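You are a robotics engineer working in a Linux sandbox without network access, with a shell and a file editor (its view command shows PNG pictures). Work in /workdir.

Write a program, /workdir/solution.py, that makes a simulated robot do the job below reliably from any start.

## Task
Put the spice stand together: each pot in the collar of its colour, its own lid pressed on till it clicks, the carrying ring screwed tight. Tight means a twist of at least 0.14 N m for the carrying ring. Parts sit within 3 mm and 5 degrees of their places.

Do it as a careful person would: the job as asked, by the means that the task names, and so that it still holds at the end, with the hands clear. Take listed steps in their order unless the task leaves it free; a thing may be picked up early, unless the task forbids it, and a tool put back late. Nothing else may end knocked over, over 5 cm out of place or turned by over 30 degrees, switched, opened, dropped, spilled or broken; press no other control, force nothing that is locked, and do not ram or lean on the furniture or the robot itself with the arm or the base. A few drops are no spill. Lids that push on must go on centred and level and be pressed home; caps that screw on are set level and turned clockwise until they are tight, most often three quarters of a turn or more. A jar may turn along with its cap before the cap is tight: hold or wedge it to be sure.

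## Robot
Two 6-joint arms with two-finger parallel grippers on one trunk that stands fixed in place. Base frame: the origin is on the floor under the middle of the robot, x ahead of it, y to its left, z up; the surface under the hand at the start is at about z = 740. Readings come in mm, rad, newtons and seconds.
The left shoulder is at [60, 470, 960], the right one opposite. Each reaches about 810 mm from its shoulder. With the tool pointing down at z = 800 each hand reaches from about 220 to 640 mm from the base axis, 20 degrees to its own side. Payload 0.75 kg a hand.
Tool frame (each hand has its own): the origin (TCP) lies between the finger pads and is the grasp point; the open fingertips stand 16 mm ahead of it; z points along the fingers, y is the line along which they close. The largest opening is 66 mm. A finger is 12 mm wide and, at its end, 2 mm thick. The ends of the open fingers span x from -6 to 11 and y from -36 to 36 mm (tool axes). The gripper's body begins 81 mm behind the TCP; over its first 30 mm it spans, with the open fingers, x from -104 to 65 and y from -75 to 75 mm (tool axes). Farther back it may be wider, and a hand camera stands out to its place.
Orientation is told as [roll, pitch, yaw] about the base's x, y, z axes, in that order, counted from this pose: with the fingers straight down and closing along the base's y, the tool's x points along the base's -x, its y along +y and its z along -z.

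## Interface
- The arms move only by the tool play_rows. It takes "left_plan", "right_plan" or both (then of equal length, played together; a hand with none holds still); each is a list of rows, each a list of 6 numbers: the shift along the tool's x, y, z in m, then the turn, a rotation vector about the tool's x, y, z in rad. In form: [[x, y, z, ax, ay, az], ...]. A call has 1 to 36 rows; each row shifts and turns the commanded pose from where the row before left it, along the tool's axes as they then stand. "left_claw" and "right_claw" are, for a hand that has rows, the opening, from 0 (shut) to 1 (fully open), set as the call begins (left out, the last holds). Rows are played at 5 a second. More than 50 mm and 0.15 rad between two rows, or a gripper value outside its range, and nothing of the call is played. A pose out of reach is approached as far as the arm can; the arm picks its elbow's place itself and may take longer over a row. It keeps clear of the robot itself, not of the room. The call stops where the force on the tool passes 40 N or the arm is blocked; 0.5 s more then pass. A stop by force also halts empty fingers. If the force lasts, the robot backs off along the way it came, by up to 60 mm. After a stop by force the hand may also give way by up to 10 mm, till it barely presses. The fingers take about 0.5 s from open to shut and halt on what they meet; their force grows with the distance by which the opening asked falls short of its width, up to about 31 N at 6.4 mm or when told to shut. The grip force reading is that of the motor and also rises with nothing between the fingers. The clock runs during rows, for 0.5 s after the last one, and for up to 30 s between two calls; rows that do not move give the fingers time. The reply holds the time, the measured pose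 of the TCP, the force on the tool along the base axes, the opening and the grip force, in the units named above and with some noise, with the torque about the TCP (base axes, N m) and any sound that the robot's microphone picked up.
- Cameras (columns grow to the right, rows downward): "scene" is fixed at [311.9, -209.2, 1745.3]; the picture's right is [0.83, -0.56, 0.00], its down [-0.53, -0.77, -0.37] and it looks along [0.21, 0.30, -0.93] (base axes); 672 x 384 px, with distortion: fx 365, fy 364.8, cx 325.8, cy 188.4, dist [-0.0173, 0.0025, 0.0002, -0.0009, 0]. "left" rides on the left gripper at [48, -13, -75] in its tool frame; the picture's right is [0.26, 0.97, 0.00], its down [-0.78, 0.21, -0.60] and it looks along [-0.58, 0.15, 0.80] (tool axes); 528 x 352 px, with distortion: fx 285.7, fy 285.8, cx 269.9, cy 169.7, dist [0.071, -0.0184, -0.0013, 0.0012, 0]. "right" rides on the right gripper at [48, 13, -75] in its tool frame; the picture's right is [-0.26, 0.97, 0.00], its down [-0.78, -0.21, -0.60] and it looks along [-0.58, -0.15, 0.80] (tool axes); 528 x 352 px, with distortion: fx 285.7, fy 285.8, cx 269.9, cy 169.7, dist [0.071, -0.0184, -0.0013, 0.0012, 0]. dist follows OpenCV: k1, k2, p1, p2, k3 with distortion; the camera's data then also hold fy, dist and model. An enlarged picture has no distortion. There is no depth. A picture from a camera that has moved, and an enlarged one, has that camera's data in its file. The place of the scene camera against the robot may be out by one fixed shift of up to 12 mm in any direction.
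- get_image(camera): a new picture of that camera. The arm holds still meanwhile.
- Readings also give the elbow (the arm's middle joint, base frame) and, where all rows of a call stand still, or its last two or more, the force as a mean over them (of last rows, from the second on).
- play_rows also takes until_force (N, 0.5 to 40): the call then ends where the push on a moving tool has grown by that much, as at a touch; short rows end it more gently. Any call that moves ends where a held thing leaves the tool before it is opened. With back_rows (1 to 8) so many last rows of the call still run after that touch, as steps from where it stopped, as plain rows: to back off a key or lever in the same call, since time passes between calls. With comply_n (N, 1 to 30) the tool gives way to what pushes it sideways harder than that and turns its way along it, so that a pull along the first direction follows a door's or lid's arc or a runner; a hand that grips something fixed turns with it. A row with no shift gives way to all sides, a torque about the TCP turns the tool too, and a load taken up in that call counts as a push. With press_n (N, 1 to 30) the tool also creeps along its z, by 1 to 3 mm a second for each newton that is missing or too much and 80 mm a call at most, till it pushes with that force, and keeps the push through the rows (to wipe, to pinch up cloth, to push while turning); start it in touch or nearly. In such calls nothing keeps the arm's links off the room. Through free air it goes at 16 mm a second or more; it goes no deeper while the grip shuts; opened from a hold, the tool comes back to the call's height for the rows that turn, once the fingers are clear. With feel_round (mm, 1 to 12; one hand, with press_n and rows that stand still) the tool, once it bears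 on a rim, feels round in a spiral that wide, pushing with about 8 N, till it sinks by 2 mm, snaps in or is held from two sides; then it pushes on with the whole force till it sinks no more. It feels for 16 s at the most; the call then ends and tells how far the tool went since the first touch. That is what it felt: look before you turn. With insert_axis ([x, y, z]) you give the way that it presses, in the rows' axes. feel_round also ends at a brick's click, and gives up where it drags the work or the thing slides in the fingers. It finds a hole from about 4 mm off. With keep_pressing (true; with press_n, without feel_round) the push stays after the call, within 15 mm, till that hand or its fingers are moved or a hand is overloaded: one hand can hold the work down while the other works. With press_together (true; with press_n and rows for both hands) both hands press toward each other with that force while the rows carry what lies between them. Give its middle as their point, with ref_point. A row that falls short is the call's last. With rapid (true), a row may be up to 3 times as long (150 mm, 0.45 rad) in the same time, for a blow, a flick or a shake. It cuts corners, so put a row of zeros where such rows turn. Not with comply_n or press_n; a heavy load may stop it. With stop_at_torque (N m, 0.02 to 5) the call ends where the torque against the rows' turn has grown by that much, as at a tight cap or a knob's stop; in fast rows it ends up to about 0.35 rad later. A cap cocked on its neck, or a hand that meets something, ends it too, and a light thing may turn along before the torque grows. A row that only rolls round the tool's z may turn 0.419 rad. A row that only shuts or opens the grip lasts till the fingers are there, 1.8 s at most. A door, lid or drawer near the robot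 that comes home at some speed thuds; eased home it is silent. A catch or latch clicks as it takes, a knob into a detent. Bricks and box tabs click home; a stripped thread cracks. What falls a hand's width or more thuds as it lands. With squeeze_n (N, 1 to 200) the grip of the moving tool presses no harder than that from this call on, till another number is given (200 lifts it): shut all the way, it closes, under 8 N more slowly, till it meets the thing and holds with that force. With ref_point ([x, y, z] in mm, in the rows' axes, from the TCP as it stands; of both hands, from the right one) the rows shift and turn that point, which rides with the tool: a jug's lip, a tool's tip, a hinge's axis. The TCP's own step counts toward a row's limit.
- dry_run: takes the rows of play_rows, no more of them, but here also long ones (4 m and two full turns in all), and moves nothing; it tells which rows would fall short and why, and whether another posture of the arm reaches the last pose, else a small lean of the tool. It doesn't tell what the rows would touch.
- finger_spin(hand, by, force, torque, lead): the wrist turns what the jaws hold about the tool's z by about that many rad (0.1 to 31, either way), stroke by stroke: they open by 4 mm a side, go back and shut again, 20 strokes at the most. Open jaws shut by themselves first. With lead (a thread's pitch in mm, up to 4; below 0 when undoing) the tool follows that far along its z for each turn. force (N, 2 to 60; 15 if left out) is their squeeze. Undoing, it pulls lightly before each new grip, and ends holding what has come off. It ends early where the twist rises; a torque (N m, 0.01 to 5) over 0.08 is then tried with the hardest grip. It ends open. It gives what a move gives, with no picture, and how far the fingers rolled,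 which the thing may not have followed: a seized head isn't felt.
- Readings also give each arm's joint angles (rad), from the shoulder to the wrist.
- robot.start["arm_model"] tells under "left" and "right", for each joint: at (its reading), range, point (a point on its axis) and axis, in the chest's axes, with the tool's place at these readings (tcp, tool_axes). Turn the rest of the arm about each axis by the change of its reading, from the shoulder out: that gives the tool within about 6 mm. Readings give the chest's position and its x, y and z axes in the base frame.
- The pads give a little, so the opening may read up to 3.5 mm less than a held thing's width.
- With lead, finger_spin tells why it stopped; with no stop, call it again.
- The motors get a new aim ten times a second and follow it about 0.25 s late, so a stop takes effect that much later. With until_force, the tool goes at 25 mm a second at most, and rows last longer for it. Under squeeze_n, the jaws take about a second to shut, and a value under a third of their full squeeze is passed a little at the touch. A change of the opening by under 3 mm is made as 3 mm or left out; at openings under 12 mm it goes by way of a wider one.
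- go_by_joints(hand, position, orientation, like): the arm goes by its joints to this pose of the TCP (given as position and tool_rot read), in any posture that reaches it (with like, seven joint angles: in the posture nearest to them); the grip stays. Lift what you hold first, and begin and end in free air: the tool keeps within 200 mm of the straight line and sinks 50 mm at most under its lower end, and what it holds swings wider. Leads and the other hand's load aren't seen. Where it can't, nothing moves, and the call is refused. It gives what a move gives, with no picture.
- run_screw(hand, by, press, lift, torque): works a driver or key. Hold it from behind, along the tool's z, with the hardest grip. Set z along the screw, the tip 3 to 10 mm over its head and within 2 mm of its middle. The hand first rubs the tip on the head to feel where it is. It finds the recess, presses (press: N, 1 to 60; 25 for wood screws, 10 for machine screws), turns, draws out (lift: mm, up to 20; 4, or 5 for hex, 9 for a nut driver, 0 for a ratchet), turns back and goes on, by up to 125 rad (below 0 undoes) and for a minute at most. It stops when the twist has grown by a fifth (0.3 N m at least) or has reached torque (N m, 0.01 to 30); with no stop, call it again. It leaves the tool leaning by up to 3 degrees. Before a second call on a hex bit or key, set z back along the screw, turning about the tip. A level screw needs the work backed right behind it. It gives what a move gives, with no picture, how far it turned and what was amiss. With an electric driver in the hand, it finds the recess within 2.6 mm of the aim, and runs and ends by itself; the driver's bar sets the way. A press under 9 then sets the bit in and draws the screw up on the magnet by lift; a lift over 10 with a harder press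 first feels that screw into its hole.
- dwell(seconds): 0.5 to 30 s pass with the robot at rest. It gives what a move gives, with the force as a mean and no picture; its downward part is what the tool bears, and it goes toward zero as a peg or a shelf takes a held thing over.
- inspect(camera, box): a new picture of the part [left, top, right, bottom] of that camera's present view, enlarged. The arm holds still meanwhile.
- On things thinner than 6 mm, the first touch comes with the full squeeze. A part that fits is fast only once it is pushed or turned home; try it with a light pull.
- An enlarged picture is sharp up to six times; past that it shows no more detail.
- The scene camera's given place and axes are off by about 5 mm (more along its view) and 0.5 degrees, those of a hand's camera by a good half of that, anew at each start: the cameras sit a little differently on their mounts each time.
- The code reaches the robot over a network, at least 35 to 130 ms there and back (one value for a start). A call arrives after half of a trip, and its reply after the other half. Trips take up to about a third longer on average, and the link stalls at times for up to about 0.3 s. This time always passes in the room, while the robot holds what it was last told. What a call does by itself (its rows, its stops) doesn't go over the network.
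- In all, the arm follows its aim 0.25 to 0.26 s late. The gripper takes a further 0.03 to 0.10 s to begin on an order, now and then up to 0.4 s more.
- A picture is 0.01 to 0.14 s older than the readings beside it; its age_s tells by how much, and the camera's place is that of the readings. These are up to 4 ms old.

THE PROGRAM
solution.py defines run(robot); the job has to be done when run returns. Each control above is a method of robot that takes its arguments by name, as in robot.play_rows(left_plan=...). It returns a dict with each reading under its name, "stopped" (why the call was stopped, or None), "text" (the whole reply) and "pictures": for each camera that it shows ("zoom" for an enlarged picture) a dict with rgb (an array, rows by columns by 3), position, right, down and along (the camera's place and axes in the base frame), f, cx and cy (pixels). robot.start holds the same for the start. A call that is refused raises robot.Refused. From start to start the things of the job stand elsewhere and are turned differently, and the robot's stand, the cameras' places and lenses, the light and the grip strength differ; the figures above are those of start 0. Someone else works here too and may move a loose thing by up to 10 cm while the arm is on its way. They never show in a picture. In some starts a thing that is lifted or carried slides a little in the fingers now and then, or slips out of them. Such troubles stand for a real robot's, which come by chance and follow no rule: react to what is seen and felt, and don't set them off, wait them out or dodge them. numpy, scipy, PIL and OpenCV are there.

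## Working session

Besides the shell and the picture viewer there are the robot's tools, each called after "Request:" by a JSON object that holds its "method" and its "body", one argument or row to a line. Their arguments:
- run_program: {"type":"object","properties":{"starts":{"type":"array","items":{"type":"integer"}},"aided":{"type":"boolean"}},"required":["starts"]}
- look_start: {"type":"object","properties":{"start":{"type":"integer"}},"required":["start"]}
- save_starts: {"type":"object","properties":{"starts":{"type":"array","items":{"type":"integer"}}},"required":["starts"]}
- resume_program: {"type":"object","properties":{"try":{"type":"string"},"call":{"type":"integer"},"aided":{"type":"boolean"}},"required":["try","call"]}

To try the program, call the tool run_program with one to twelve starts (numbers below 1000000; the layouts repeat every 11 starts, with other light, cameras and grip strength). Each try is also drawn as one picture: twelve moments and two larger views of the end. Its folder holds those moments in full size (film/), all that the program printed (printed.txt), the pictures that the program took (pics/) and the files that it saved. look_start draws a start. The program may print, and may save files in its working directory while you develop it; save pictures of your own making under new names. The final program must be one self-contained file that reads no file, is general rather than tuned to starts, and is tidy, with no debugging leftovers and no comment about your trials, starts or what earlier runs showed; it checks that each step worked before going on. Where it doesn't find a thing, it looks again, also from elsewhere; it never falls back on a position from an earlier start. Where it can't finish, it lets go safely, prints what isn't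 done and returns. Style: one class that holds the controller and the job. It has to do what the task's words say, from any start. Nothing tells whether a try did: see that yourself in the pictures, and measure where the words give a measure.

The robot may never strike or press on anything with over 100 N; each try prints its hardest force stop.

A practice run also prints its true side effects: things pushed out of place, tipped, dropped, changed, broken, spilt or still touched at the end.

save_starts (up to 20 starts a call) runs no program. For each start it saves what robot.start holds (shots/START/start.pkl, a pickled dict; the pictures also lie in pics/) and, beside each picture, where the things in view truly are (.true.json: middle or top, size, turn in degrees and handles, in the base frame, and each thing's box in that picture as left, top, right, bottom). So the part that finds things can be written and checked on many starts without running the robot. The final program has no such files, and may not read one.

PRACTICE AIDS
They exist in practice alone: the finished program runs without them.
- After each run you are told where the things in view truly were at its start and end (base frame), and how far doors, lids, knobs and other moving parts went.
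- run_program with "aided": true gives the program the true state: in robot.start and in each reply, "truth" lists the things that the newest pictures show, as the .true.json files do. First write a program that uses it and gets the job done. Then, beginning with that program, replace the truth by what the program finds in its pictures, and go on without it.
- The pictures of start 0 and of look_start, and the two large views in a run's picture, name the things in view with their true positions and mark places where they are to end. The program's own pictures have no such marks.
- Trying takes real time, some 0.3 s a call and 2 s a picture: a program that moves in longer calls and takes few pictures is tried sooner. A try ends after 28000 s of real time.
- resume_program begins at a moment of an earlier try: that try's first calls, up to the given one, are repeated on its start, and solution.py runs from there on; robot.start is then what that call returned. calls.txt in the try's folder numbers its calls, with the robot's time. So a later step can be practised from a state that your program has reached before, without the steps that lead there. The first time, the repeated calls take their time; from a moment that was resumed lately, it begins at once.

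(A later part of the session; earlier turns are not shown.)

```bash
cd /workdir && cat src/c_ctrl.py
```

```text
# ---------------------------------------------------------------- the controller and the job

TABLE_Z, BOARD_Z = 740.0, 750.0
LIFT = 65.0
NEAR_LOOK = shift(x=10, z=-50)
LEG_COST, MAKESHIFT_COST = 6.0, 50.0
CONTACT_FORCE = 11.0
RIMS = {"pot": 12.0, "lid": 6.0, "ring": 10.0}
WRIST_TURN = 2.85
TIGHT_READING = 0.33
LEAST_SCORE, GOOD_SCORE, PLAIN_EVIDENCE = 0.45, 0.6, 80.0
WORKING_REACH = 566.0
MOST_FAILURES = 8
WORK_AREA = ((195, 780), (-540, 600))
SWEEP = [np.array([x, y, BOARD_Z]) for x in (500, 290) for y in (110, 340, -110, -340)]

# Where a part is gripped, how wide it is there and how far to open; then, in degrees, how far the tool may lean
# about its closing line, how that line may be canted toward the part's axis, and the turns about that axis.
Grip = namedtuple("Grip", "at width opening leans cants spins", defaults=((0,), (0,)))
POT_GRIP = Grip((0, 0, 22), 48, 66, (0, 180))
WALL_GRIP = Grip((0, 23, 31), 0, 22, (0, 60))
END_GRIP = Grip((0, -12, 19), 38, 54, (0, 10), (90,))
KNOB_GRIP = Grip((0, 0, 20.5), 15, 36, (0, 50))
FLANGE_GRIP = Grip((0, 0, 6.5), 49, 60, (60, 180))
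EDGE_GRIP = Grip((0, -17, 5.5), 11, 30, (0, 20), (70, 90, 110))
STEM_GRIP = Grip((0, 0, 32), 9, 26, (40, 140), spins=(65, 78, 90, 102, 115))
ROLLED_STEM_GRIP = Grip((0, 0, 36), 9, 26, (50, 130), spins=(0, 20, 40, 52, 128, 140, 160))
LOOP_GRIP = Grip((0, 0, 77), 40, 62, (0, 0), spins=(90,))
LEANING_LOOP_GRIP = Grip((0, 0, 78), 40, 52, (5, 130), (-35, 0, 35), (90,))
FACE_GRIP = Grip((0, 0, 79), 4.5, 20, (0, 120))
TOP_GRIP = Grip((0, 0, 94.3), 6, 20, (0, 45), (90,))
FOOT_GRIP = Grip((0, 0, 3), 26, 38, (60, 180), spins=range(0, 180, 20))
WRENCH_GRIP = Grip((0, 0, 81), 4.5, 62, (0, 0))
STUD_GRIP = Grip((0, 0, 28), 6, 26, (0, 45))

# The grips with which ways are planned, the first being the one to fit the part with; the makeshift ones
# serve to get a part out of an awkward place.
GRIPS = {"pot": (POT_GRIP,), "lid": (KNOB_GRIP, FLANGE_GRIP), "ring": (LOOP_GRIP, STEM_GRIP), "stand": (STUD_GRIP,)}
MAKESHIFT_GRIPS = {"pot": (WALL_GRIP, END_GRIP), "lid": (EDGE_GRIP,), "stand": (),
                   "ring": (ROLLED_STEM_GRIP, LEANING_LOOP_GRIP, FACE_GRIP, TOP_GRIP, FOOT_GRIP)}

# The turns about its axis that leave a part's grips as they are, and the tilts (degrees) at which it may
# be let go on the way, each with the tilt that it then comes to rest at.
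SYMMETRY = {"pot": spins(24), "lid": spins(24), "ring": spins(2), "stand": spins(24)}
RELEASES = {"pot": ((0, 0), (30, 0), (90, 90)), "lid": ((0, 0), (35, 0), (55, 0), (134, 134)),
            "ring": ((0, 0), (95.4, 95.4))}

# The tilts at which a thing may be found, each with the step and the range of its turns (all in degrees);
# on top of the stand, a part may also be propped up at other tilts.
ATTITUDES = {"stand": ((0, 10, 90),), "pot": ((0, 1, 1), (22, 60, 360), (90, 20, 360), (180, 1, 1)),
             "lid": ((0, 1, 1), (22, 60, 360), (134, 30, 360)), "ring": ((0, 30, 180), (95.4, 8, 360))}
PROPPED = {"pot": ((45, 30, 360), (68, 20, 360), (112, 20, 360)),
           "lid": ((45, 30, 360), (68, 30, 360), (90, 20, 360), (112, 30, 360), (157, 60, 360), (180, 1, 1)),
           "ring": ((20, 15, 360), (40, 10, 360), (65, 8, 360), (125, 8, 360))}


@lru_cache
def grasp_poses(grip):
    """A grip's tool poses in the part's frame; the fingertips pass the gripped point by 3 mm."""
    leans = [lean for lean in range(-175, 181, 5) if grip.leans[0] <= abs(lean) <= grip.leans[1]]
    pinch = (FINGERTIP - 3 * UP) * (grip is not WRENCH_GRIP, 1, 1)
    return np.array([turn(z=spin * DEG) @ shift(*grip.at) @ turn(x=cant * DEG) @ turn(y=lean * DEG) @ FINGERS_DOWN
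                     @ shift(*-pinch) for spin, cant, lean in product(grip.spins, grip.cants, leans)])


def resting(shape, point, attitude):
    """The pose in which a shape in this attitude touches a level surface on the near side of a point."""
    corners = carry(attitude, shape.hull)
    return shift(*(point - (corners[:, 0].max(), carry(attitude, shape.middle)[1], corners[:, 2].min()))) @ attitude


def attitudes(tilts, yaw=0.0):
    return [turn(z=yaw + (spin - (span - step) / 2) * DEG) @ turn(x=tilt * DEG)
            for tilt, step, span in tilts for spin in range(0, span, step)]


def grid(pitch):
    """Points at the board's height all over the work area."""
    return np.array(list(product(*(np.arange(low, high + 1, pitch) for low, high in WORK_AREA), [BOARD_Z])))


def cheapest(options):
    """The option of least cost, or None if all costs are infinite."""
    return min((option for option in options if np.isfinite(option.cost)), key=lambda option: option.cost, default=None)


class SpiceStandJob:
    def __init__(self, robot):
        self.robot, self.reading = robot, robot.start
        self.lens = {camera: make_view(camera, picture) for camera, picture in robot.start["pictures"].items()}
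        self.told_mount = {hand: inv(self.told_tool(hand)) @ self.lens[hand].told for hand in HANDS}
        self.aim = {hand: self.joints(hand) for hand in HANDS}
        self.way = {hand: np.ones(6) for hand in HANDS}
        self.lead = {hand: np.array([[-3, -43, -9, -3, -3, -3], [3, -6, 3, 3, 3, 3]]) / 1000 for hand in HANDS}
        self.held, self.unknowns, self.sounds = {}, [], ""
        self.spread = np.zeros((0, 0))
        self.offsets = {hand: self.unknown(np.array([1, 1.5, 1.5, 3, 3, 1]) * DEG, angles=np.zeros(6)) for hand in HANDS}
        self.base = {hand: self.unknown([4, 4, 2] + [0.1 * DEG] * 3) for hand in HANDS}
        self.mount = {hand: self.unknown([3, 3, 7] + [0.35 * DEG] * 3) for hand in HANDS}
        self.mount["scene"] = self.unknown([9, 9, 14] + [0.5 * DEG] * 3)
        self.last_looked = {hand: self.joints(hand) for hand in HANDS}
        self.stand, *self.parts = [self.add_thing(shape) for shape in [STAND] + [POT] * 4 + [LID] * 4 + [RING]]
        self.home, self.back_line, self.collar_colours, self.mirages = None, WORK_AREA[0][1], None, []

    # ------------------------------------------------------------ where things truly are

    def unknown(self, doubt, **fields):
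        """Adds six unknowns to the filter: the errors of a pose, or of an arm's joint readings."""
        first = len(self.spread)
        self.spread = np.pad(self.spread, (0, 6))
        entry = SimpleNamespace(**{"pose": np.eye(4), "pivot": ORIGIN, "angles": None, **fields}, rows=slice(first, first + 6))
        self.unknowns.append(entry)
        self.doubt(entry, doubt)
        return entry

    def doubt(self, entry, doubt):
        self.spread[entry.rows, :] = self.spread[:, entry.rows] = 0
        self.loosen(entry, doubt)

    def loosen(self, entry, doubt):
        self.spread[entry.rows, entry.rows] += np.diag(np.square(doubt))

    def add_thing(self, shape):
        """A thing is `found` once its pose is roughly known, and `checked` once a hand's camera has seen it there.

        A part is `fast` once it has been pushed or turned home, and has a `seat` once it was seen to sit there.
        """
        return self.unknown(np.zeros(6), shape=shape, kind=shape.name, pivot=shape.middle, found=False, checked=False,
                            colour=None, tints=np.zeros((len(shape.paints), 4)), fast=False, seat=None, failures=0)

    def suppose(self, thing, pose):
        """Starts a thing's pose afresh; one that is nearly upright is taken to stand level."""
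        if thing is self.stand:
            thing.pose = shift(*pose[:2, 3], BOARD_Z) @ turn(z=heading(pose[:3, 0]))
            self.doubt(thing, [40, 40, 0.3, 0.001, 0.001, 0.3])
        elif tilt_of(pose) < LEVEL:
            thing.pose = levelled(pose, thing.pivot)
            self.doubt(thing, [40, 40, 8, 0.004, 0.004, 0.3])
        else:
            thing.pose = pose
            self.doubt(thing, [40, 40, 8, 0.3, 0.3, 0.3])

    def joints(self, hand):
        return np.delete(self.reading[hand + "_joint angles"], 2) * JOINT_SIGN[hand]

    def told_tool(self, hand):
        return pose_from_reading(self.reading[hand + "_position"], self.reading[hand + "_tool_rot"])

    def corrected(self, hand, told):
        q = self.joints(hand)
        return self.base[hand].pose @ forward(hand, q + self.offsets[hand].angles) @ inv(forward(hand, q)) @ told

    def tool(self, hand):
        return self.corrected(hand, self.told_tool(hand))

    def camera_pose(self, view):
        told = view.told if view.camera == "scene" else self.corrected(view.camera, view.told)
        return told @ self.mount[view.camera].pose

    def camera_now(self, camera):
        return self.camera_pose(self.lens[camera]) if camera == "scene" else self.tool(camera) @ self.camera_on_hand(camera)

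    def camera_on_hand(self, hand):
        return self.told_mount[hand] @ self.mount[hand].pose

    def solve(self, hand, tool):
        """The joint readings at which the tool truly has this pose."""
        return inverse(hand, inv(self.base[hand].pose) @ tool) - self.offsets[hand].angles

    def filter_update(self, residual, information, gate=np.inf):
        """An iterated Kalman step; residual() gives the misfit and its slopes against the unknowns.

        Returns False, and changes nothing, if the misfit is more than `gate` standard deviations.
        """
        total = np.zeros(len(self.spread))
        for iteration in range(3):
            misfit, blocks = residual()
            slopes = np.zeros((6, len(total)))
            for entry, block in blocks:
                slopes[:, entry.rows] = block
            weight = information @ inv(np.eye(6) + slopes @ self.spread @ slopes.T @ information)
            if iteration == 0: self.surprise = np.sqrt(abs(misfit @ weight @ misfit))  #DBG
            if iteration == 0 and misfit @ weight @ misfit > gate ** 2:
                return False
            gain = self.spread @ slopes.T @ weight
            step = -gain @ (misfit - slopes @ total) - total
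            total += step
            for entry in self.unknowns:
                if entry.angles is None:
                    entry.pose = nudge(entry.pose, step[entry.rows], entry.pivot)
                else:
                    entry.angles = entry.angles + step[entry.rows]
        self.spread = self.spread - gain @ slopes @ self.spread
        self.spread = (self.spread + self.spread.T) / 2
        return True

    def learn(self, view, thing, fit):
        """Takes in a sighting of a resting thing, which may have moved; False if the sighting makes no sense."""
        hand, mount = view.camera, self.mount[view.camera]
        if hand in HANDS:
            travel = min(1.0, np.sqrt(norm(self.joints(hand) - self.last_looked[hand])))
            self.loosen(self.base[hand], travel * np.array([0.5] * 3 + [0] * 3))
            self.loosen(self.offsets[hand], travel * np.array([0.02, 0.05, 0.05, 0.08, 0.08, 0.03]) * DEG)
            self.last_looked[hand] = self.joints(hand)

        def lever(arm):
            return np.block([[np.eye(3), np.cross(arm, np.eye(3))], [np.zeros((3, 3)), np.eye(3)]])

        def residual():
            camera = self.camera_pose(view)
            point, axes = carry(camera @ fit.seen, thing.pivot), np.kron(np.eye(2), camera[:3, :3])
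            blocks = [(thing, -np.eye(6)), (mount, axes @ lever(carry(fit.seen, thing.pivot)))]
            if hand in HANDS:
                blocks += [(self.base[hand], lever(point)),
                           (self.offsets[hand], jacobian(hand, self.joints(hand) + self.offsets[hand].angles, point))]
            return difference(camera @ fit.seen, thing.pose, thing.pivot), blocks

        distance, ray = norm(carry(fit.seen, thing.pivot)), unit(carry(fit.seen, thing.pivot))
        floor = np.diag([0.15 ** 2] * 3 + [(0.25 / thing.shape.size) ** 2] * 3)
        floor[:3, :3] += np.outer(ray, ray) * (0.2 * distance / thing.shape.size) ** 2
        information = fit.information @ inv(np.eye(6) + floor @ fit.information)
        axes = np.kron(np.eye(2), self.camera_pose(view)[:3, :3])
        information = axes @ information @ axes.T
        sensible = self.filter_update(residual, information, gate=7)
        if not sensible:
            self.suppose(thing, self.camera_pose(view) @ fit.seen)
            sensible = self.filter_update(residual, information, gate=10)
        self.ride()
        return sensible

    def ride(self):
        """Keeps the parts that are in their seats with the stand."""
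        for thing in self.seated():
            thing.pose = self.stand.pose @ thing.seat

    def seated(self):
        return [thing for thing in self.parts if thing.seat is not None]

    def loose(self):
        return [thing for thing in self.parts if thing.seat is None]

    def standing_about(self):
        """The parts that rest at a known place."""
        return [thing for thing in self.parts if thing.found and all(hold.thing is not thing for hold in self.held.values())]

    def learn_mount(self, hand, fit):
        mount, point = self.mount[hand], carry(fit.seen, FINGERTIP)

        def residual():
            block = np.zeros((6, 6))
            block[:3] = np.hstack([np.eye(3), np.cross(point, np.eye(3))])
            misfit = carry(mount.pose, point) - carry(inv(self.told_mount[hand]), FINGERTIP)
            return np.r_[misfit, ORIGIN], [(mount, block)]

        self.filter_update(residual, np.diag([0.3 ** -2, 0.3 ** -2, 0.6 ** -2, 0, 0, 0]))

    # ------------------------------------------------------------ moving

    def call(self, control, **arguments):
        reply = getattr(self.robot, control)(**arguments)
        if "left_position" in reply:
            self.reading = reply
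        self.sounds += reply["text"]
        return reply

    def play(self, hand, rows, opening=None, **options):
        """Plays rows, in several calls if need be; False if the arm was stopped."""
        if opening is not None:
            options[hand + "_claw"] = float(np.clip(opening / FULL_OPENING, 0, 1))
        for first in range(0, len(rows), 36):
            reply = self.call("play_rows", **{hand + "_plan": np.array(rows[first:first + 36], float).tolist()}, **options)
            if reply["stopped"]:
                self.aim[hand] = self.joints(hand)
                return False
            if "out of reach" in reply["text"]:
                self.anchor(hand)
                return False
        return True

    def wait(self, hand, rows=3, **options):
        return self.play(hand, np.zeros((rows, 6)), **options)

    def drive(self, hand, aims, pace=40.0, rest=1, **options):
        """Takes the motors' aim through these joint angles at `pace` mm a row or less."""
        path = [self.aim[hand]]
        for end in aims:
            fine = np.linspace(path[-1], end, 2 + int(np.abs(end - path[-1]).max() / 0.05))
            steps = np.array([difference(forward(hand, b), forward(hand, a)) for a, b in zip(fine[:-1], fine[1:])])
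            rows = np.max([norm(steps[:, :3], axis=1) / pace, norm(steps[:, 3:], axis=1) / 0.135,
                           np.abs(np.diff(fine, axis=0)).max(axis=1) / 0.2], axis=0) + 1e-9
            marks = np.linspace(0, rows.sum(), int(rows.sum()) + 2)[1:]
            path += list(np.column_stack([np.interp(marks, np.r_[0, rows.cumsum()], angles) for angles in fine.T]))
        poses = [forward(hand, q) for q in path]
        moves = [inv(a) @ b for a, b in zip(poses[:-1], poses[1:])] + [np.eye(4)] * rest
        self.aim[hand] = aims[-1]
        return self.play(hand, [np.r_[move[:3, 3] / 1000, rotation_vector(move)] for move in moves], **options)

    def leading(self, hand, q):
        """The aim that brings the joints to q against their friction, given the way each is going."""
        return q + np.where(self.way[hand] > 0, self.lead[hand][1], self.lead[hand][0])

    def follow(self, hand, path, free=True, **options):
        """Moves through joint angles; a move through free air also updates the leads."""
        before, aims = self.joints(hand), []
        turned, last = np.zeros(6, bool), before
        for q in path:
            way = np.where(np.abs(q - last) > 0.002, np.sign(q - last), self.way[hand])
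            slack = way != self.way[hand]
            turned |= slack
            self.way[hand] = way
            if slack[1:3].any() and np.abs(q - last).max() > 0.02:
                aims.append(self.leading(hand, last))
            aims.append(self.leading(hand, q))
            last = q
        done = self.drive(hand, aims, **options)
        if done and free and not self.touching(hand):
            if np.abs(last - self.joints(hand)).max() > 0.07:
                self.anchor(hand)
            else:
                self.learn_leads(hand, last, turned & (np.abs(last - before).max() < 0.1))
        return done

    def learn_leads(self, hand, wanted, one_sided):
        """Adjusts the leads by how far the joints have come to rest from where they were wanted."""
        error, lead = 0.6 * np.clip(wanted - self.joints(hand), -0.02, 0.02), self.lead[hand]
        for side, way in enumerate((-1, 1)):
            lead[side] += error * np.where(self.way[hand] == way, 1, np.where(one_sided, 0.3, 1))
        overlap = np.maximum(lead[0] - lead[1], 0) / 2
        lead += np.outer([-1, 1], overlap)

    def anchor(self, hand):
        """Sets the motors' aim to where the arm is, so that it is known again."""
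        self.aim[hand] = self.joints(hand) + self.lead[hand].mean(axis=0)
        pose = forward(hand, self.aim[hand])
        with suppress(self.robot.Refused):
            self.call("go_by_joints", hand=hand, position=pose[:3, 3].tolist(), orientation=rpy_of(pose),
                      like=np.insert(self.aim[hand] * JOINT_SIGN[hand], 2, 0).tolist())

    def glide(self, hand, goal, **options):
        """Moves the tool in a straight line."""
        start = self.tool(hand)
        step = difference(goal, start)
        count = int(max(norm(step[:3]) / 20, norm(step[3:]) / 0.1)) + 1
        path = [self.solve(hand, nudge(start, step * (k + 1) / count)) for k in range(count)]
        path = np.unwrap([self.joints(hand)] + [q for q in path if np.isfinite(q).all()], axis=0)[1:]
        return len(path) > 0 and self.follow(hand, list(path), **options)

    def edge_over(self, hand, step, rows=1, **options):
        """Shifts the motors' aim by a small step in base axes, whatever the tool rests on."""
        aim = forward(hand, self.aim[hand])
        moved = inverse(hand, shift(*step) @ aim)
        return np.isfinite(moved).all() and self.drive(hand, [moved], max(norm(step) / rows, 0.1) + 0.01, **options)

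    def press(self, hand, newtons, aside=(0, 0)):
        """Leans on what the tool rests on by so much more, straight down, by winding up the soft joints."""
        levers = jacobian(hand, self.joints(hand), carry(self.told_tool(hand), FINGERTIP))
        step = np.linalg.lstsq(levers, np.r_[aside, np.zeros(4)], rcond=1e-4)[0]
        return self.drive(hand, [self.aim[hand] + step - newtons * levers[2] / 1000 / JOINT_STIFFNESS], 4)

    def settle(self, hand, goal, within=0.7, height=2.5, point=FINGERTIP):
        """Brings a point of the tool right over its goal, making do with less the longer it takes."""
        for leeway in (1, 1, 1.1, 1.25, 1.4, 1.6, 1.8, 2, 2.3, 2.6):
            miss = difference(goal, self.tool(hand), point) / leeway
            if self.touching(hand) and miss[2] < 0:
                break
            if abs(miss[2]) > height or norm(miss[:2]) > 3 or norm(miss[3:]) > 2 * DEG:
                self.glide(hand, shift(z=-0.3 * height * np.sign(miss[2])) @ goal, pace=8)
            elif norm(miss[:2]) > within:
                self.edge_over(hand, np.r_[miss[:2] * leeway, 0])
            else:
                return True
        return False

    def opening(self, hand):
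        return self.reading[hand + "_grip_width"]

    def borne(self, hand):
        """The force with which the tool is held up."""
        return self.reading[hand + "_wrist_force"][2]

    def touching(self, hand):
        return self.borne(hand) > CONTACT_FORCE

    # ------------------------------------------------------------ looking

    def view(self, camera, box=None):
        """An undistorted picture of a part of the camera's view, or of all of it."""
        box = np.r_[0, 0, self.lens[camera].size] if box is None else box
        reply = self.call("inspect", camera=camera, box=[int(side) for side in box])
        return make_view(camera, reply["pictures"]["zoom"])

    def view_of(self, camera, point, radius):
        """An enlarged picture of what lies within `radius` of a point, as far as the camera takes it in."""
        lens = self.lens[camera]
        local = carry(inv(self.camera_now(camera)), point)
        share = 2 * radius * lens.f * norm(local) / max(local[2], 1) ** 2 / lens.size[1]
        half = lens.size / 2 * np.clip(share, 1 / 6, 1)
        pixel = np.clip(project(lens, local), half, lens.size - half)
        return self.view(camera, np.r_[pixel - half, pixel + half])

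    def cover(self, view, thing):
        """Notes what may stand between the camera and this thing."""
        hand, to_camera = view.camera, inv(self.camera_pose(view))
        if hand in HANDS:
            to_hand = inv(self.camera_on_hand(hand))
            view.covers = [(carry(to_hand, corners), 0) for corners in finger_corners(self.opening(hand))]
        if thing is not self.stand:
            view.known = known_edges(view, self.stand.shape, to_camera @ self.stand.pose)
            view.screen = self.stand.shape, inv(to_camera @ self.stand.pose)
        others = [(other.shape, other.pose) for other in self.standing_about()
                  if other is not thing and (other.seat is None or other.kind == "ring")]
        others += [(hold.thing.shape, self.tool(holder) @ hold.pose) for holder, hold in self.held.items()]
        for shape, pose in others:
            corners = carry(to_camera @ pose, shape.hull)
            if corners[:, 2].min() > 10:
                view.covers.append((corners, norm(corners.mean(axis=0))))

    def sight(self, camera, thing, reach, others=(), thorough=False):
        """Looks for a resting thing within `reach` of its supposed pose or of other poses, and learns from it.

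        A thorough look tries every attitude if those give no good fit, and asks more of a fit in the stand's clutter.
        """
        shape = thing.shape
        view = self.view_of(camera, carry(thing.pose, thing.pivot), shape.size + reach)
        self.cover(view, thing)
        pose = self.camera_pose(view)
        guesses = inv(pose) @ [thing.pose, *others]
        fits = search(view, shape, guesses, reach, 0.6 * reach, 1.5 if thing is self.stand else 1.0)
        if thorough and strongest(fits, pose).score < GOOD_SCORE:
            fits += hunt(view, shape, carry(guesses[0], shape.middle), reach)
        fit = strongest([fit for fit in fits if thing is self.stand or self.credible(thing, pose @ fit.seen, fit.evidence)], pose)
        self.trace(view, thing, fit)  #DBG
        if fit is None or fit.score < LEAST_SCORE + 0.1 * (thorough and self.on_stand(thing)) or not self.learn(view, thing, fit):
            return False
        if shape.paints:
            thing.tints += tints(view, shape, fit.seen)
        return True

    def credible(self, thing, pose, evidence):
        """Whether a part can have this pose: not where another one is, and, unless it shows plainly, not afloat or sunk."""
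        middle, lowest = carry(pose, thing.pivot), carry(pose, thing.shape.hull)[:, 2].min()
        if any(norm(middle - carry(other.pose, other.pivot)) < (30 if other.shape is thing.shape else 12)
               for other in self.standing_about() if other is not thing and other.checked):
            return False
        off_middle = norm((middle - self.stand.pose[:3, 3])[:2])
        low, high = BOARD_Z - 2 if off_middle < 75 else TABLE_Z - 10, BOARD_Z + (80 if off_middle < 125 else 7)
        return evidence > 1.25 * PLAIN_EVIDENCE or low < lowest < high and middle[0] < self.back_line + 20

    def sight_held(self, hand):
        """Finds how the held thing sits in the fingers, if it shows clearly enough."""
        grip, to_camera = self.held[hand], inv(self.camera_on_hand(hand))
        shape = grip.thing.shape
        view = self.view(hand)
        view.covers = [(carry(to_camera, corners), 0) for corners in finger_corners(self.opening(hand))]
        pinch = carry(inv(grip.pose), FINGERTIP)
        guesses = [to_camera @ nudge(grip.pose, np.array([0, 0, 0, 0, tip * DEG, 0]), pinch) for tip in (0, -6, 6, -14, 14)]
        fit = strongest(search(view, shape, guesses, 8, 6, 0.75), self.camera_now(hand))
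        if fit.score < GOOD_SCORE:
            others = [to_camera @ nudge(grip.pose, np.array([0, 0, 0, 0, tip * DEG, 0]), pinch) for tip in range(-60, 61, 6)]
            fit = strongest([fit] + search(view, shape, others, 16, 12, keep=20), self.camera_now(hand))
        self.trace(view, grip.thing, fit)  #DBG
        if fit.score > LEAST_SCORE + 0.02 * min(norm(difference(fit.seen, guesses[0], shape.middle)[:3]), 6):
            grip.pose = inv(to_camera) @ fit.seen

    def calibrate_mount(self, hand):
        view = self.view(hand)
        fit = fit_fingers(view, inv(self.camera_on_hand(hand)), self.opening(hand))
        self.trace(view, None, fit)  #DBG
        if fit.score > 0.4:
            self.learn_mount(hand, fit)
        return fit.score > 0.4
```

```bash
cd /workdir && cat src/d_plan.py
```

```text
    # ------------------------------------------------------------ planning

    def obstacles(self, *skip):
        """Upright cylinders (x, y, radius, top) round all resting things but those in `skip`."""
        x, y, z = self.stand.pose[:3, 3]
        cylinders = [(x, y, 91, z + COLLAR_FLOOR), (x, y, 15, z + BOSS_TOP)]
        cylinders += [(cx, cy, 28, top) for cx, cy, top in carry(self.stand.pose, [(*at, COLLAR_TOP) for at in COLLARS])]
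        for thing in [self.stand] + self.standing_about():
            if any(thing is other for other in skip):
                continue
            corners, middle = carry(thing.pose, thing.shape.hull), carry(thing.pose, thing.pivot)
            radius = 4 if thing is self.stand else norm((corners - middle)[:, :2], axis=1).max()
            if thing.kind == "lid" and tilt_of(thing.pose) < 5 * DEG:
                cylinders += [(*middle[:2], radius, thing.pose[2, 3] + 10), (*middle[:2], 7.5, corners[:, 2].max())]
            else:
                cylinders.append((*middle[:2], radius, corners[:, 2].max()))
        return np.array(cylinders)

    def clearance(self, points, obstacles):
        """The least distance from a list of points to the obstacles, the leaflet and the robot's base plate."""
        x, y, z = np.moveaxis(points, -1, 0)
        room = np.minimum(self.back_line + 0.5 * (z - TABLE_Z) - x, np.maximum(x - PLATE_FRONT, z - PLATE_TOP))
        for cx, cy, radius, top in obstacles:
            room = np.minimum(room, np.maximum(np.hypot(x - cx, y - cy) - radius, z - top))
        return room.min(axis=-1)

    def strain(self, hand, tools):
        """How near to its joints' limits the arm comes at each pose; infinite beyond them."""
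        q = self.solve(hand, tools)
        margin = np.minimum(q - JOINT_LOW, JOINT_HIGH - q) / (0.15, 0.15, 0.25, 0.8, 0.6, 0.6)
        strain = 2 * np.square(np.maximum(1 - margin, 0)).sum(axis=-1) + 0.05 * np.abs(q[..., [3, 5]]).sum(axis=-1)
        return np.where((margin >= 0).all(axis=-1), strain, np.inf)

    def pose_costs(self, hand, tools, opening, obstacles, floor):
        """The cost of working at each tool pose; infinite where the hand has no room or no way in."""
        costs = np.full(tools.shape[:-2], np.inf)
        usable = (tools[..., 2, 2] < -np.cos(53 * DEG)) & (np.abs(tools[..., 2, 1]) < 0.5)
        tools = tools[usable]
        strain = np.max([self.strain(hand, way) for way in (tools, tools @ NEAR_LOOK, shift(z=LIFT) @ tools)], axis=0)
        usable[usable], tools, strain = np.isfinite(strain), tools[np.isfinite(strain)], strain[np.isfinite(strain)]
        points = carry(tools, hand_points(opening))
        room = np.min([self.clearance(points, obstacles), self.clearance(points - 25 * tools[:, None, :3, 2], obstacles),
                       points[:, 24:, 2].min(axis=1) - max(floor, BOARD_Z), 8 * (points[:, :8, 2].min(axis=1) - floor + 1)],
                      axis=0)
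        tilt, glance = np.pi - tilt_of(tools), np.pi - tilt_of(tools @ self.told_mount[hand])
        cost = strain + (tilt / (25 * DEG)) ** 2 + (glance / (55 * DEG)) ** 2 + 8 * tools[:, 2, 1] ** 2
        costs[usable] = np.where(room < 0, np.inf, cost + 4 * np.maximum(1 - room / 14, 0) ** 2)
        return costs

    def berth(self, thing, poses, grips, extra=0.0, is_seat=False, skip=()):
        """A place where a thing can rest, in any of these poses, with the cost of each hand's grasps there."""
        berth = SimpleNamespace(poses=poses, is_seat=is_seat, extra=extra, onward=0.0 if is_seat else np.inf,
                                obstacles=self.obstacles(thing, *skip), floor=carry(poses[0], thing.shape.hull)[:, 2].min())
        berth.costs = {(hand, grip): self.pose_costs(hand, poses[:, None] @ grasp_poses(grip), grip.opening, berth.obstacles,
                                                     berth.floor) for hand, grip in product(HANDS, grips)}
        return berth

    def seat_of(self, thing):
        """Where a part belongs, in the stand's frame."""
        if thing.kind == "ring":
            return shift(z=BOSS_TOP)
        if thing.kind == "lid" and self.pot_under(thing):
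            return shift(*self.pot_under(thing)[0].seat[:2, 3], COLLAR_FLOOR + LID_SEAT)
        return shift(*COLLARS[self.collar_colours.index(thing.colour)], COLLAR_FLOOR + LID_SEAT * (thing.kind == "lid"))

    def pot_under(self, thing):
        """A list of the seated pot of this thing's colour, if there is one."""
        return [other for other in self.seated() if other.kind == "pot" and other.colour == thing.colour]

    def free_spots(self, thing):
        """Clear spots on the table just in front of the board: one in the middle and one to each side."""
        obstacles, spots = self.obstacles(thing), []
        for middle in (0, 110, -140):
            row = [np.array([self.home[0, 3] - 188, middle + y, TABLE_Z]) for y in (0, 35, -35, 70, -70)]
            spots += [spot for spot in row
                      if self.clearance(spot[None] - (thing.shape.size, 0, 0), obstacles) > thing.shape.size + 15][:1]
        return spots

    def berths(self, thing):
        """A part's seat and the places where it may be put down on the way, each with the cost from there on."""
        grips = GRIPS[thing.kind]
        berths = [self.berth(thing, self.stand.pose @ self.seat_of(thing) @ spins(24), grips[:1], is_seat=True,
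                             skip=self.pot_under(thing) + [self.stand])]
        for spot in self.free_spots(thing):
            upright = self.berth(thing, resting(thing.shape, spot, np.eye(4)) @ spins(24), grips)
            upright.ends_as = upright
            berths.append(upright)
            for tilt, final_tilt in RELEASES[thing.kind][1:] if thing.kind == "ring" or tilt_of(thing.pose) > 45 * DEG else ():
                for attitude in attitudes([(tilt, 30, 360)], 15 * DEG):
                    poses = resting(thing.shape, spot, attitude) @ SYMMETRY[thing.kind]
                    berths.append(self.berth(thing, poses, grips, 3 + (tilt - final_tilt) / 10))
                    berths[-1].ends_as = berths[-1] if final_tilt else upright
        for _ in range(3):
            onward = self.onward_costs(berths)
            for berth in berths[1:]:
                legs = [(costs.min(axis=0) + onward[key]).min() for key, costs in berth.ends_as.costs.items()]
                berth.onward = LEG_COST + berth.extra + min(legs)
        return berths

    @staticmethod
    def onward_costs(berths):
        """For each hand and grasp, the cost of the best way on once the part is held like that."""
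        onward = {}
        for berth in berths:
            for key, costs in berth.costs.items():
                onward[key] = np.minimum(onward.get(key, np.inf), costs.min(axis=0) + berth.onward)
        return onward

    def best_grasp(self, thing, hands=HANDS):
        """The grasp with which the best way to the thing's seat begins, or else a makeshift one, or None."""
        variants, options = SYMMETRY[thing.kind], []
        onward = {} if thing is self.stand else self.onward_costs(self.berths(thing))
        source = self.berth(thing, thing.pose @ variants, GRIPS[thing.kind] + MAKESHIFT_GRIPS[thing.kind])
        for (hand, grip), costs in source.costs.items():
            costs = costs + np.minimum(onward.get((hand, grip), np.inf), MAKESHIFT_COST)
            variant, grasp = np.unravel_index(costs.argmin(), costs.shape)
            if hand in hands:
                options.append(SimpleNamespace(cost=costs.min(), hand=hand, grip=grip,
                                               local=variants[variant] @ grasp_poses(grip)[grasp]))
        return cheapest(options)

    def best_placing(self, hand, aside=False):
        """Where and in which pose the held thing is best put next, or None; `aside` rules out its seat."""
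        hold, options = self.held[hand], []
        for berth in self.berths(hold.thing)[aside:]:
            if (hand, hold.grip) in berth.costs:
                costs = self.pose_costs(hand, berth.poses @ inv(hold.pose), hold.grip.opening, berth.obstacles, berth.floor)
                options.append(SimpleNamespace(cost=costs.min() + berth.onward, pose=berth.poses[costs.argmin()],
                                               is_seat=berth.is_seat))
        return cheapest(options) or cheapest(self.makeshift_placing(hand, spot) for spot in self.free_spots(hold.thing))

    def makeshift_placing(self, hand, spot):
        """The way to lay the held thing on the table from which it has the least far to tip over."""
        hold = self.held[hand]
        tools = [turn(z=heading(spot - SHOULDER[hand])) @ turn(y=-tilt * DEG) @ FINGERS_DOWN @ roll
                 for tilt in range(0, 41, 10) for roll in spins(12)]
        poses = np.array([resting(hold.thing.shape, spot, tool @ hold.pose) for tool in tools])
        falls = np.min([np.abs(tilt_of(poses) / DEG - rest) for _, rest in RELEASES[hold.thing.kind]], axis=0)
        costs = falls / 5 + self.pose_costs(hand, poses @ inv(hold.pose), hold.grip.opening, self.obstacles(), TABLE_Z - 3)
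        return SimpleNamespace(cost=costs.min(), pose=poses[costs.argmin()], is_seat=False)

    def travel(self, hand, tool):
        """Goes to a pose through free air, higher up where something is in the way."""
        start, goal = self.joints(hand), self.solve(hand, tool)
        if not np.isfinite(goal).all():
            return False
        points = hand_points(self.opening(hand))
        if hand in self.held:
            points = np.vstack([points, carry(self.held[hand].pose, self.held[hand].thing.shape.hull)])
        obstacles, base, offsets = self.obstacles(), self.base[hand].pose, self.offsets[hand].angles

        def room(a, b):
            clouds = carry(np.array([base @ forward(hand, q + offsets) for q in np.linspace(a, b, 25)]), points)
            return np.minimum(self.clearance(clouds, obstacles), clouds[..., 2].min(axis=1) - BOARD_Z)

        def raised(q, by):
            return np.clip(q + by * np.array([0, -1.4, 0.6, 0, 0.8, 0]), JOINT_LOW, JOINT_HIGH) if by else q

        direct = room(start, goal)
        if direct.min() > min(18, direct[0] - 1, direct[-1] - 1):
            return self.follow(hand, [goal], rest=2)
        rise = next((by for by in (0.05, 0.1, 0.2, 0.3) if room(raised(start, by), raised(goal, by)).min() > 18), 0.4)
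        return self.follow(hand, [raised(start, rise), raised(goal, rise), goal], rest=2)

    def face(self, hand, point, distance, swing=0.0, roll=0.0):
        """Takes the hand to where its camera has a good view of a point."""
        choices = np.array(list(product((1, 1.2, 1.5, 1.9), np.arange(0, 46, 5) * DEG)))
        tools = np.array([gaze(hand, point, distance * far, tilt, swing, roll) for far, tilt in choices])
        points = carry(tools, hand_points(FULL_OPENING))
        room = np.minimum(self.clearance(points, self.obstacles()), points[..., 2].min(axis=1) - BOARD_Z - 20)
        costs = np.where(room > 25, self.strain(hand, tools) + 6 * choices[:, 0] + ((choices[:, 1] - 0.15) / 0.45) ** 2, np.inf)
        return np.isfinite(costs.min()) and self.travel(hand, tools[costs.argmin()])

    def park(self, hand, inward=0.0):
        """Takes the hand aside; `inward` swings it from there toward the robot's middle."""
        tool = shift(*SHOULDER[hand]) @ turn(z=-inward * np.sign(SHOULDER[hand][1])) @ shift(280, 0, 20) @ FINGERS_DOWN
        if np.abs(self.solve(hand, tool) - self.joints(hand)).max() > 0.15:
            self.travel(hand, tool)

    def clear_view(self, other_way=False):
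        """Parks both hands where they hide nothing of the board from the scene camera, or else the other way."""
        eye = self.camera_now("scene")[:3, 3]
        for hand in HANDS:
            ray = SHOULDER[hand] + (280, 0, 20 + WRIST_TO_TCP) - eye
            x, y, _ = eye + ray * (BOARD_Z - eye[2]) / ray[2]
            self.park(hand, 65 * DEG if (x > 340 and abs(y) < 570) != other_way else 0)

    def take_turn(self, hand):
        """Makes room for a hand to work, and opens it."""
        self.park(HANDS[hand == "left"])
        if self.opening(hand) < FULL_OPENING - 2:
            self.wait(hand, 1, opening=FULL_OPENING)

    def calibrate(self, hand):
        """Learns the errors of an arm and its camera from its own fingers and three views of the stand."""
        self.take_turn(hand)
        seen = 0
        for swing, roll in ((0, 0), (-30, -25), (30, 25)):
            if self.face(hand, carry(self.stand.pose, self.stand.pivot), 230, swing * DEG, roll * DEG):
                if not seen:
                    self.calibrate_mount(hand)
                tips = () if seen else tipped(STAND, self.stand.pose, 4 * DEG)
                seen += self.sight(hand, self.stand, 15 if seen else 40, tips)
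        return seen >= 2

    # ------------------------------------------------------------ handling

    def locate(self, camera, thing, reach=30.0):
        """Looks for a thing that may have moved, turned or tipped."""
        self.suppose(thing, thing.pose)
        if thing is self.stand:
            return self.sight(camera, thing, reach, [thing.pose @ turn(z=spin * DEG) for spin in range(-40, 41, 10) if spin])
        rest = levelled(thing.pose, thing.pivot) if tilt_of(thing.pose) < 35 * DEG else thing.pose
        others = tipped(thing.shape, rest, 10 * DEG) + tipped(thing.shape, rest, 22 * DEG)[1:]
        return self.sight(camera, thing, reach, others, thorough=True)

    def visit(self, hand, thing, looks=None):
        """Has a good look at a thing, from other sides too if it doesn't show from the first.

        The more often its place has been looked at in vain, the farther round the looks begin.
        """
        self.take_turn(hand)
        swings = np.roll((0, 30, -30, 55, -55), -self.misses(thing.shape, carry(thing.pose, thing.pivot))) * DEG
        looks = looks or (3 if self.on_stand(thing) else 2)
        thing.checked = any(self.face(hand, carry(thing.pose, thing.pivot), 190, swing, swing) and self.locate(hand, thing)
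                            for swing in swings[:looks])
        if not thing.checked:
            self.missed(thing)
        return thing.checked

    def missed(self, thing):
        """Notes that a thing is not where it seemed to be."""
        thing.checked = False
        self.mirages.append((thing.shape, carry(thing.pose, thing.pivot)))

    def misses(self, shape, point):
        """How often a thing of this shape has been sought in vain near a point."""
        return sum(seemed is shape and norm((point - at)[:2]) < 25 for seemed, at in self.mirages)

    def grip(self, thing, hands=HANDS):
        """Looks at a thing from afar and from near and shuts the fingers on it; returns the grasp, or None."""
        grasp = self.best_grasp(thing, hands)
        if grasp is None:
            self.missed(thing)
            return None
        hand = grasp.hand
        grasp = self.best_grasp(thing, [hand]) if self.visit(hand, thing) else None
        if grasp is None:
            return None
        self.wait(hand, 1, opening=grasp.grip.opening)
        if not (self.travel(hand, thing.pose @ grasp.local @ NEAR_LOOK) and (self.sight(hand, thing, 8) or thing.failures > 1)):
            return None
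        tool = thing.pose @ grasp.local
        self.settle(hand, tool @ shift(z=-28), 2.5, 5)
        self.settle(hand, tool, 1.2, 1.5)
        self.wait(hand, 5, opening=0)
        if not 0.45 * grasp.grip.width <= self.opening(hand) < grasp.grip.width + 3.5:
            self.let_go(hand, grasp.grip.opening)
            self.missed(thing)
            return None
        return grasp

    def take(self, thing):
        """Grips a part; returns the hand that has it, or None."""
        grasp = self.grip(thing)
        if grasp is None:
            return None
        in_hand = inv(self.tool(grasp.hand)) @ thing.pose
        in_hand = shift(y=-carry(in_hand, grasp.grip.at)[1]) @ in_hand
        self.held[grasp.hand] = SimpleNamespace(thing=thing, pose=in_hand, grip=grasp.grip)
        return grasp.hand

    def lift(self, hand):
        self.glide(hand, shift(z=LIFT) @ self.tool(hand), pace=20)
        return self.check_hold(hand)

    def check_hold(self, hand):
        """Whether the part is still in the fingers; if so, looks how it sits there."""
        if self.holding(hand):
            self.sight_held(hand)
        return self.holding(hand)

    def holding(self, hand):
        return self.opening(hand) >= 0.45 * self.held[hand].grip.width

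    def let_go(self, hand, opening=None):
        """Opens the fingers and draws them back."""
        if hand in self.held:
            hold = self.held.pop(hand)
            self.suppose(hold.thing, self.tool(hand) @ hold.pose)
            opening = hold.grip.opening
        if self.touching(hand):
            self.anchor(hand)
        self.wait(hand, 4, opening=opening)
        tool = self.tool(hand)
        self.glide(hand, tool @ shift(z=-25), pace=15, rest=0)
        self.glide(hand, tool @ NEAR_LOOK)

    def put_down(self, hand, pose):
        """Sets the held part down on the table."""
        hold = self.held[hand]
        if not (self.travel(hand, shift(z=LIFT) @ pose @ inv(hold.pose)) and self.holding(hand)):
            return False
        self.glide(hand, shift(z=20) @ pose @ inv(hold.pose))
        if not self.check_hold(hand):
            return False
        goal = pose @ inv(hold.pose)
        self.settle(hand, shift(z=7) @ goal, 3, 3)
        if not self.touching(hand):
            self.glide(hand, shift(z=-2) @ goal, free=False, pace=4, rest=2)
        self.let_go(hand)
        hold.thing.checked = self.locate(hand, hold.thing, 12) or self.visit(hand, hold.thing)
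        return hold.thing.checked

    def unload(self):
        """Empties the hands after a step has failed: what is still held is put down, what fell is lost."""
        for hand, hold in list(self.held.items()):
            if self.holding(hand):
                height = BOARD_Z + 100 - carry(self.tool(hand) @ hold.pose, hold.thing.shape.hull)[:, 2].min()
                self.glide(hand, shift(z=max(height, 0)) @ self.tool(hand), pace=20)
                placing = self.best_placing(hand, aside=True)
                if placing:
                    self.put_down(hand, placing.pose)
            if hand in self.held:
                if self.holding(hand):
                    self.glide(hand, shift(z=-110) @ self.tool(hand), free=False, pace=5, until_force=10)
                self.let_go(hand)
                hold.thing.checked = False
```

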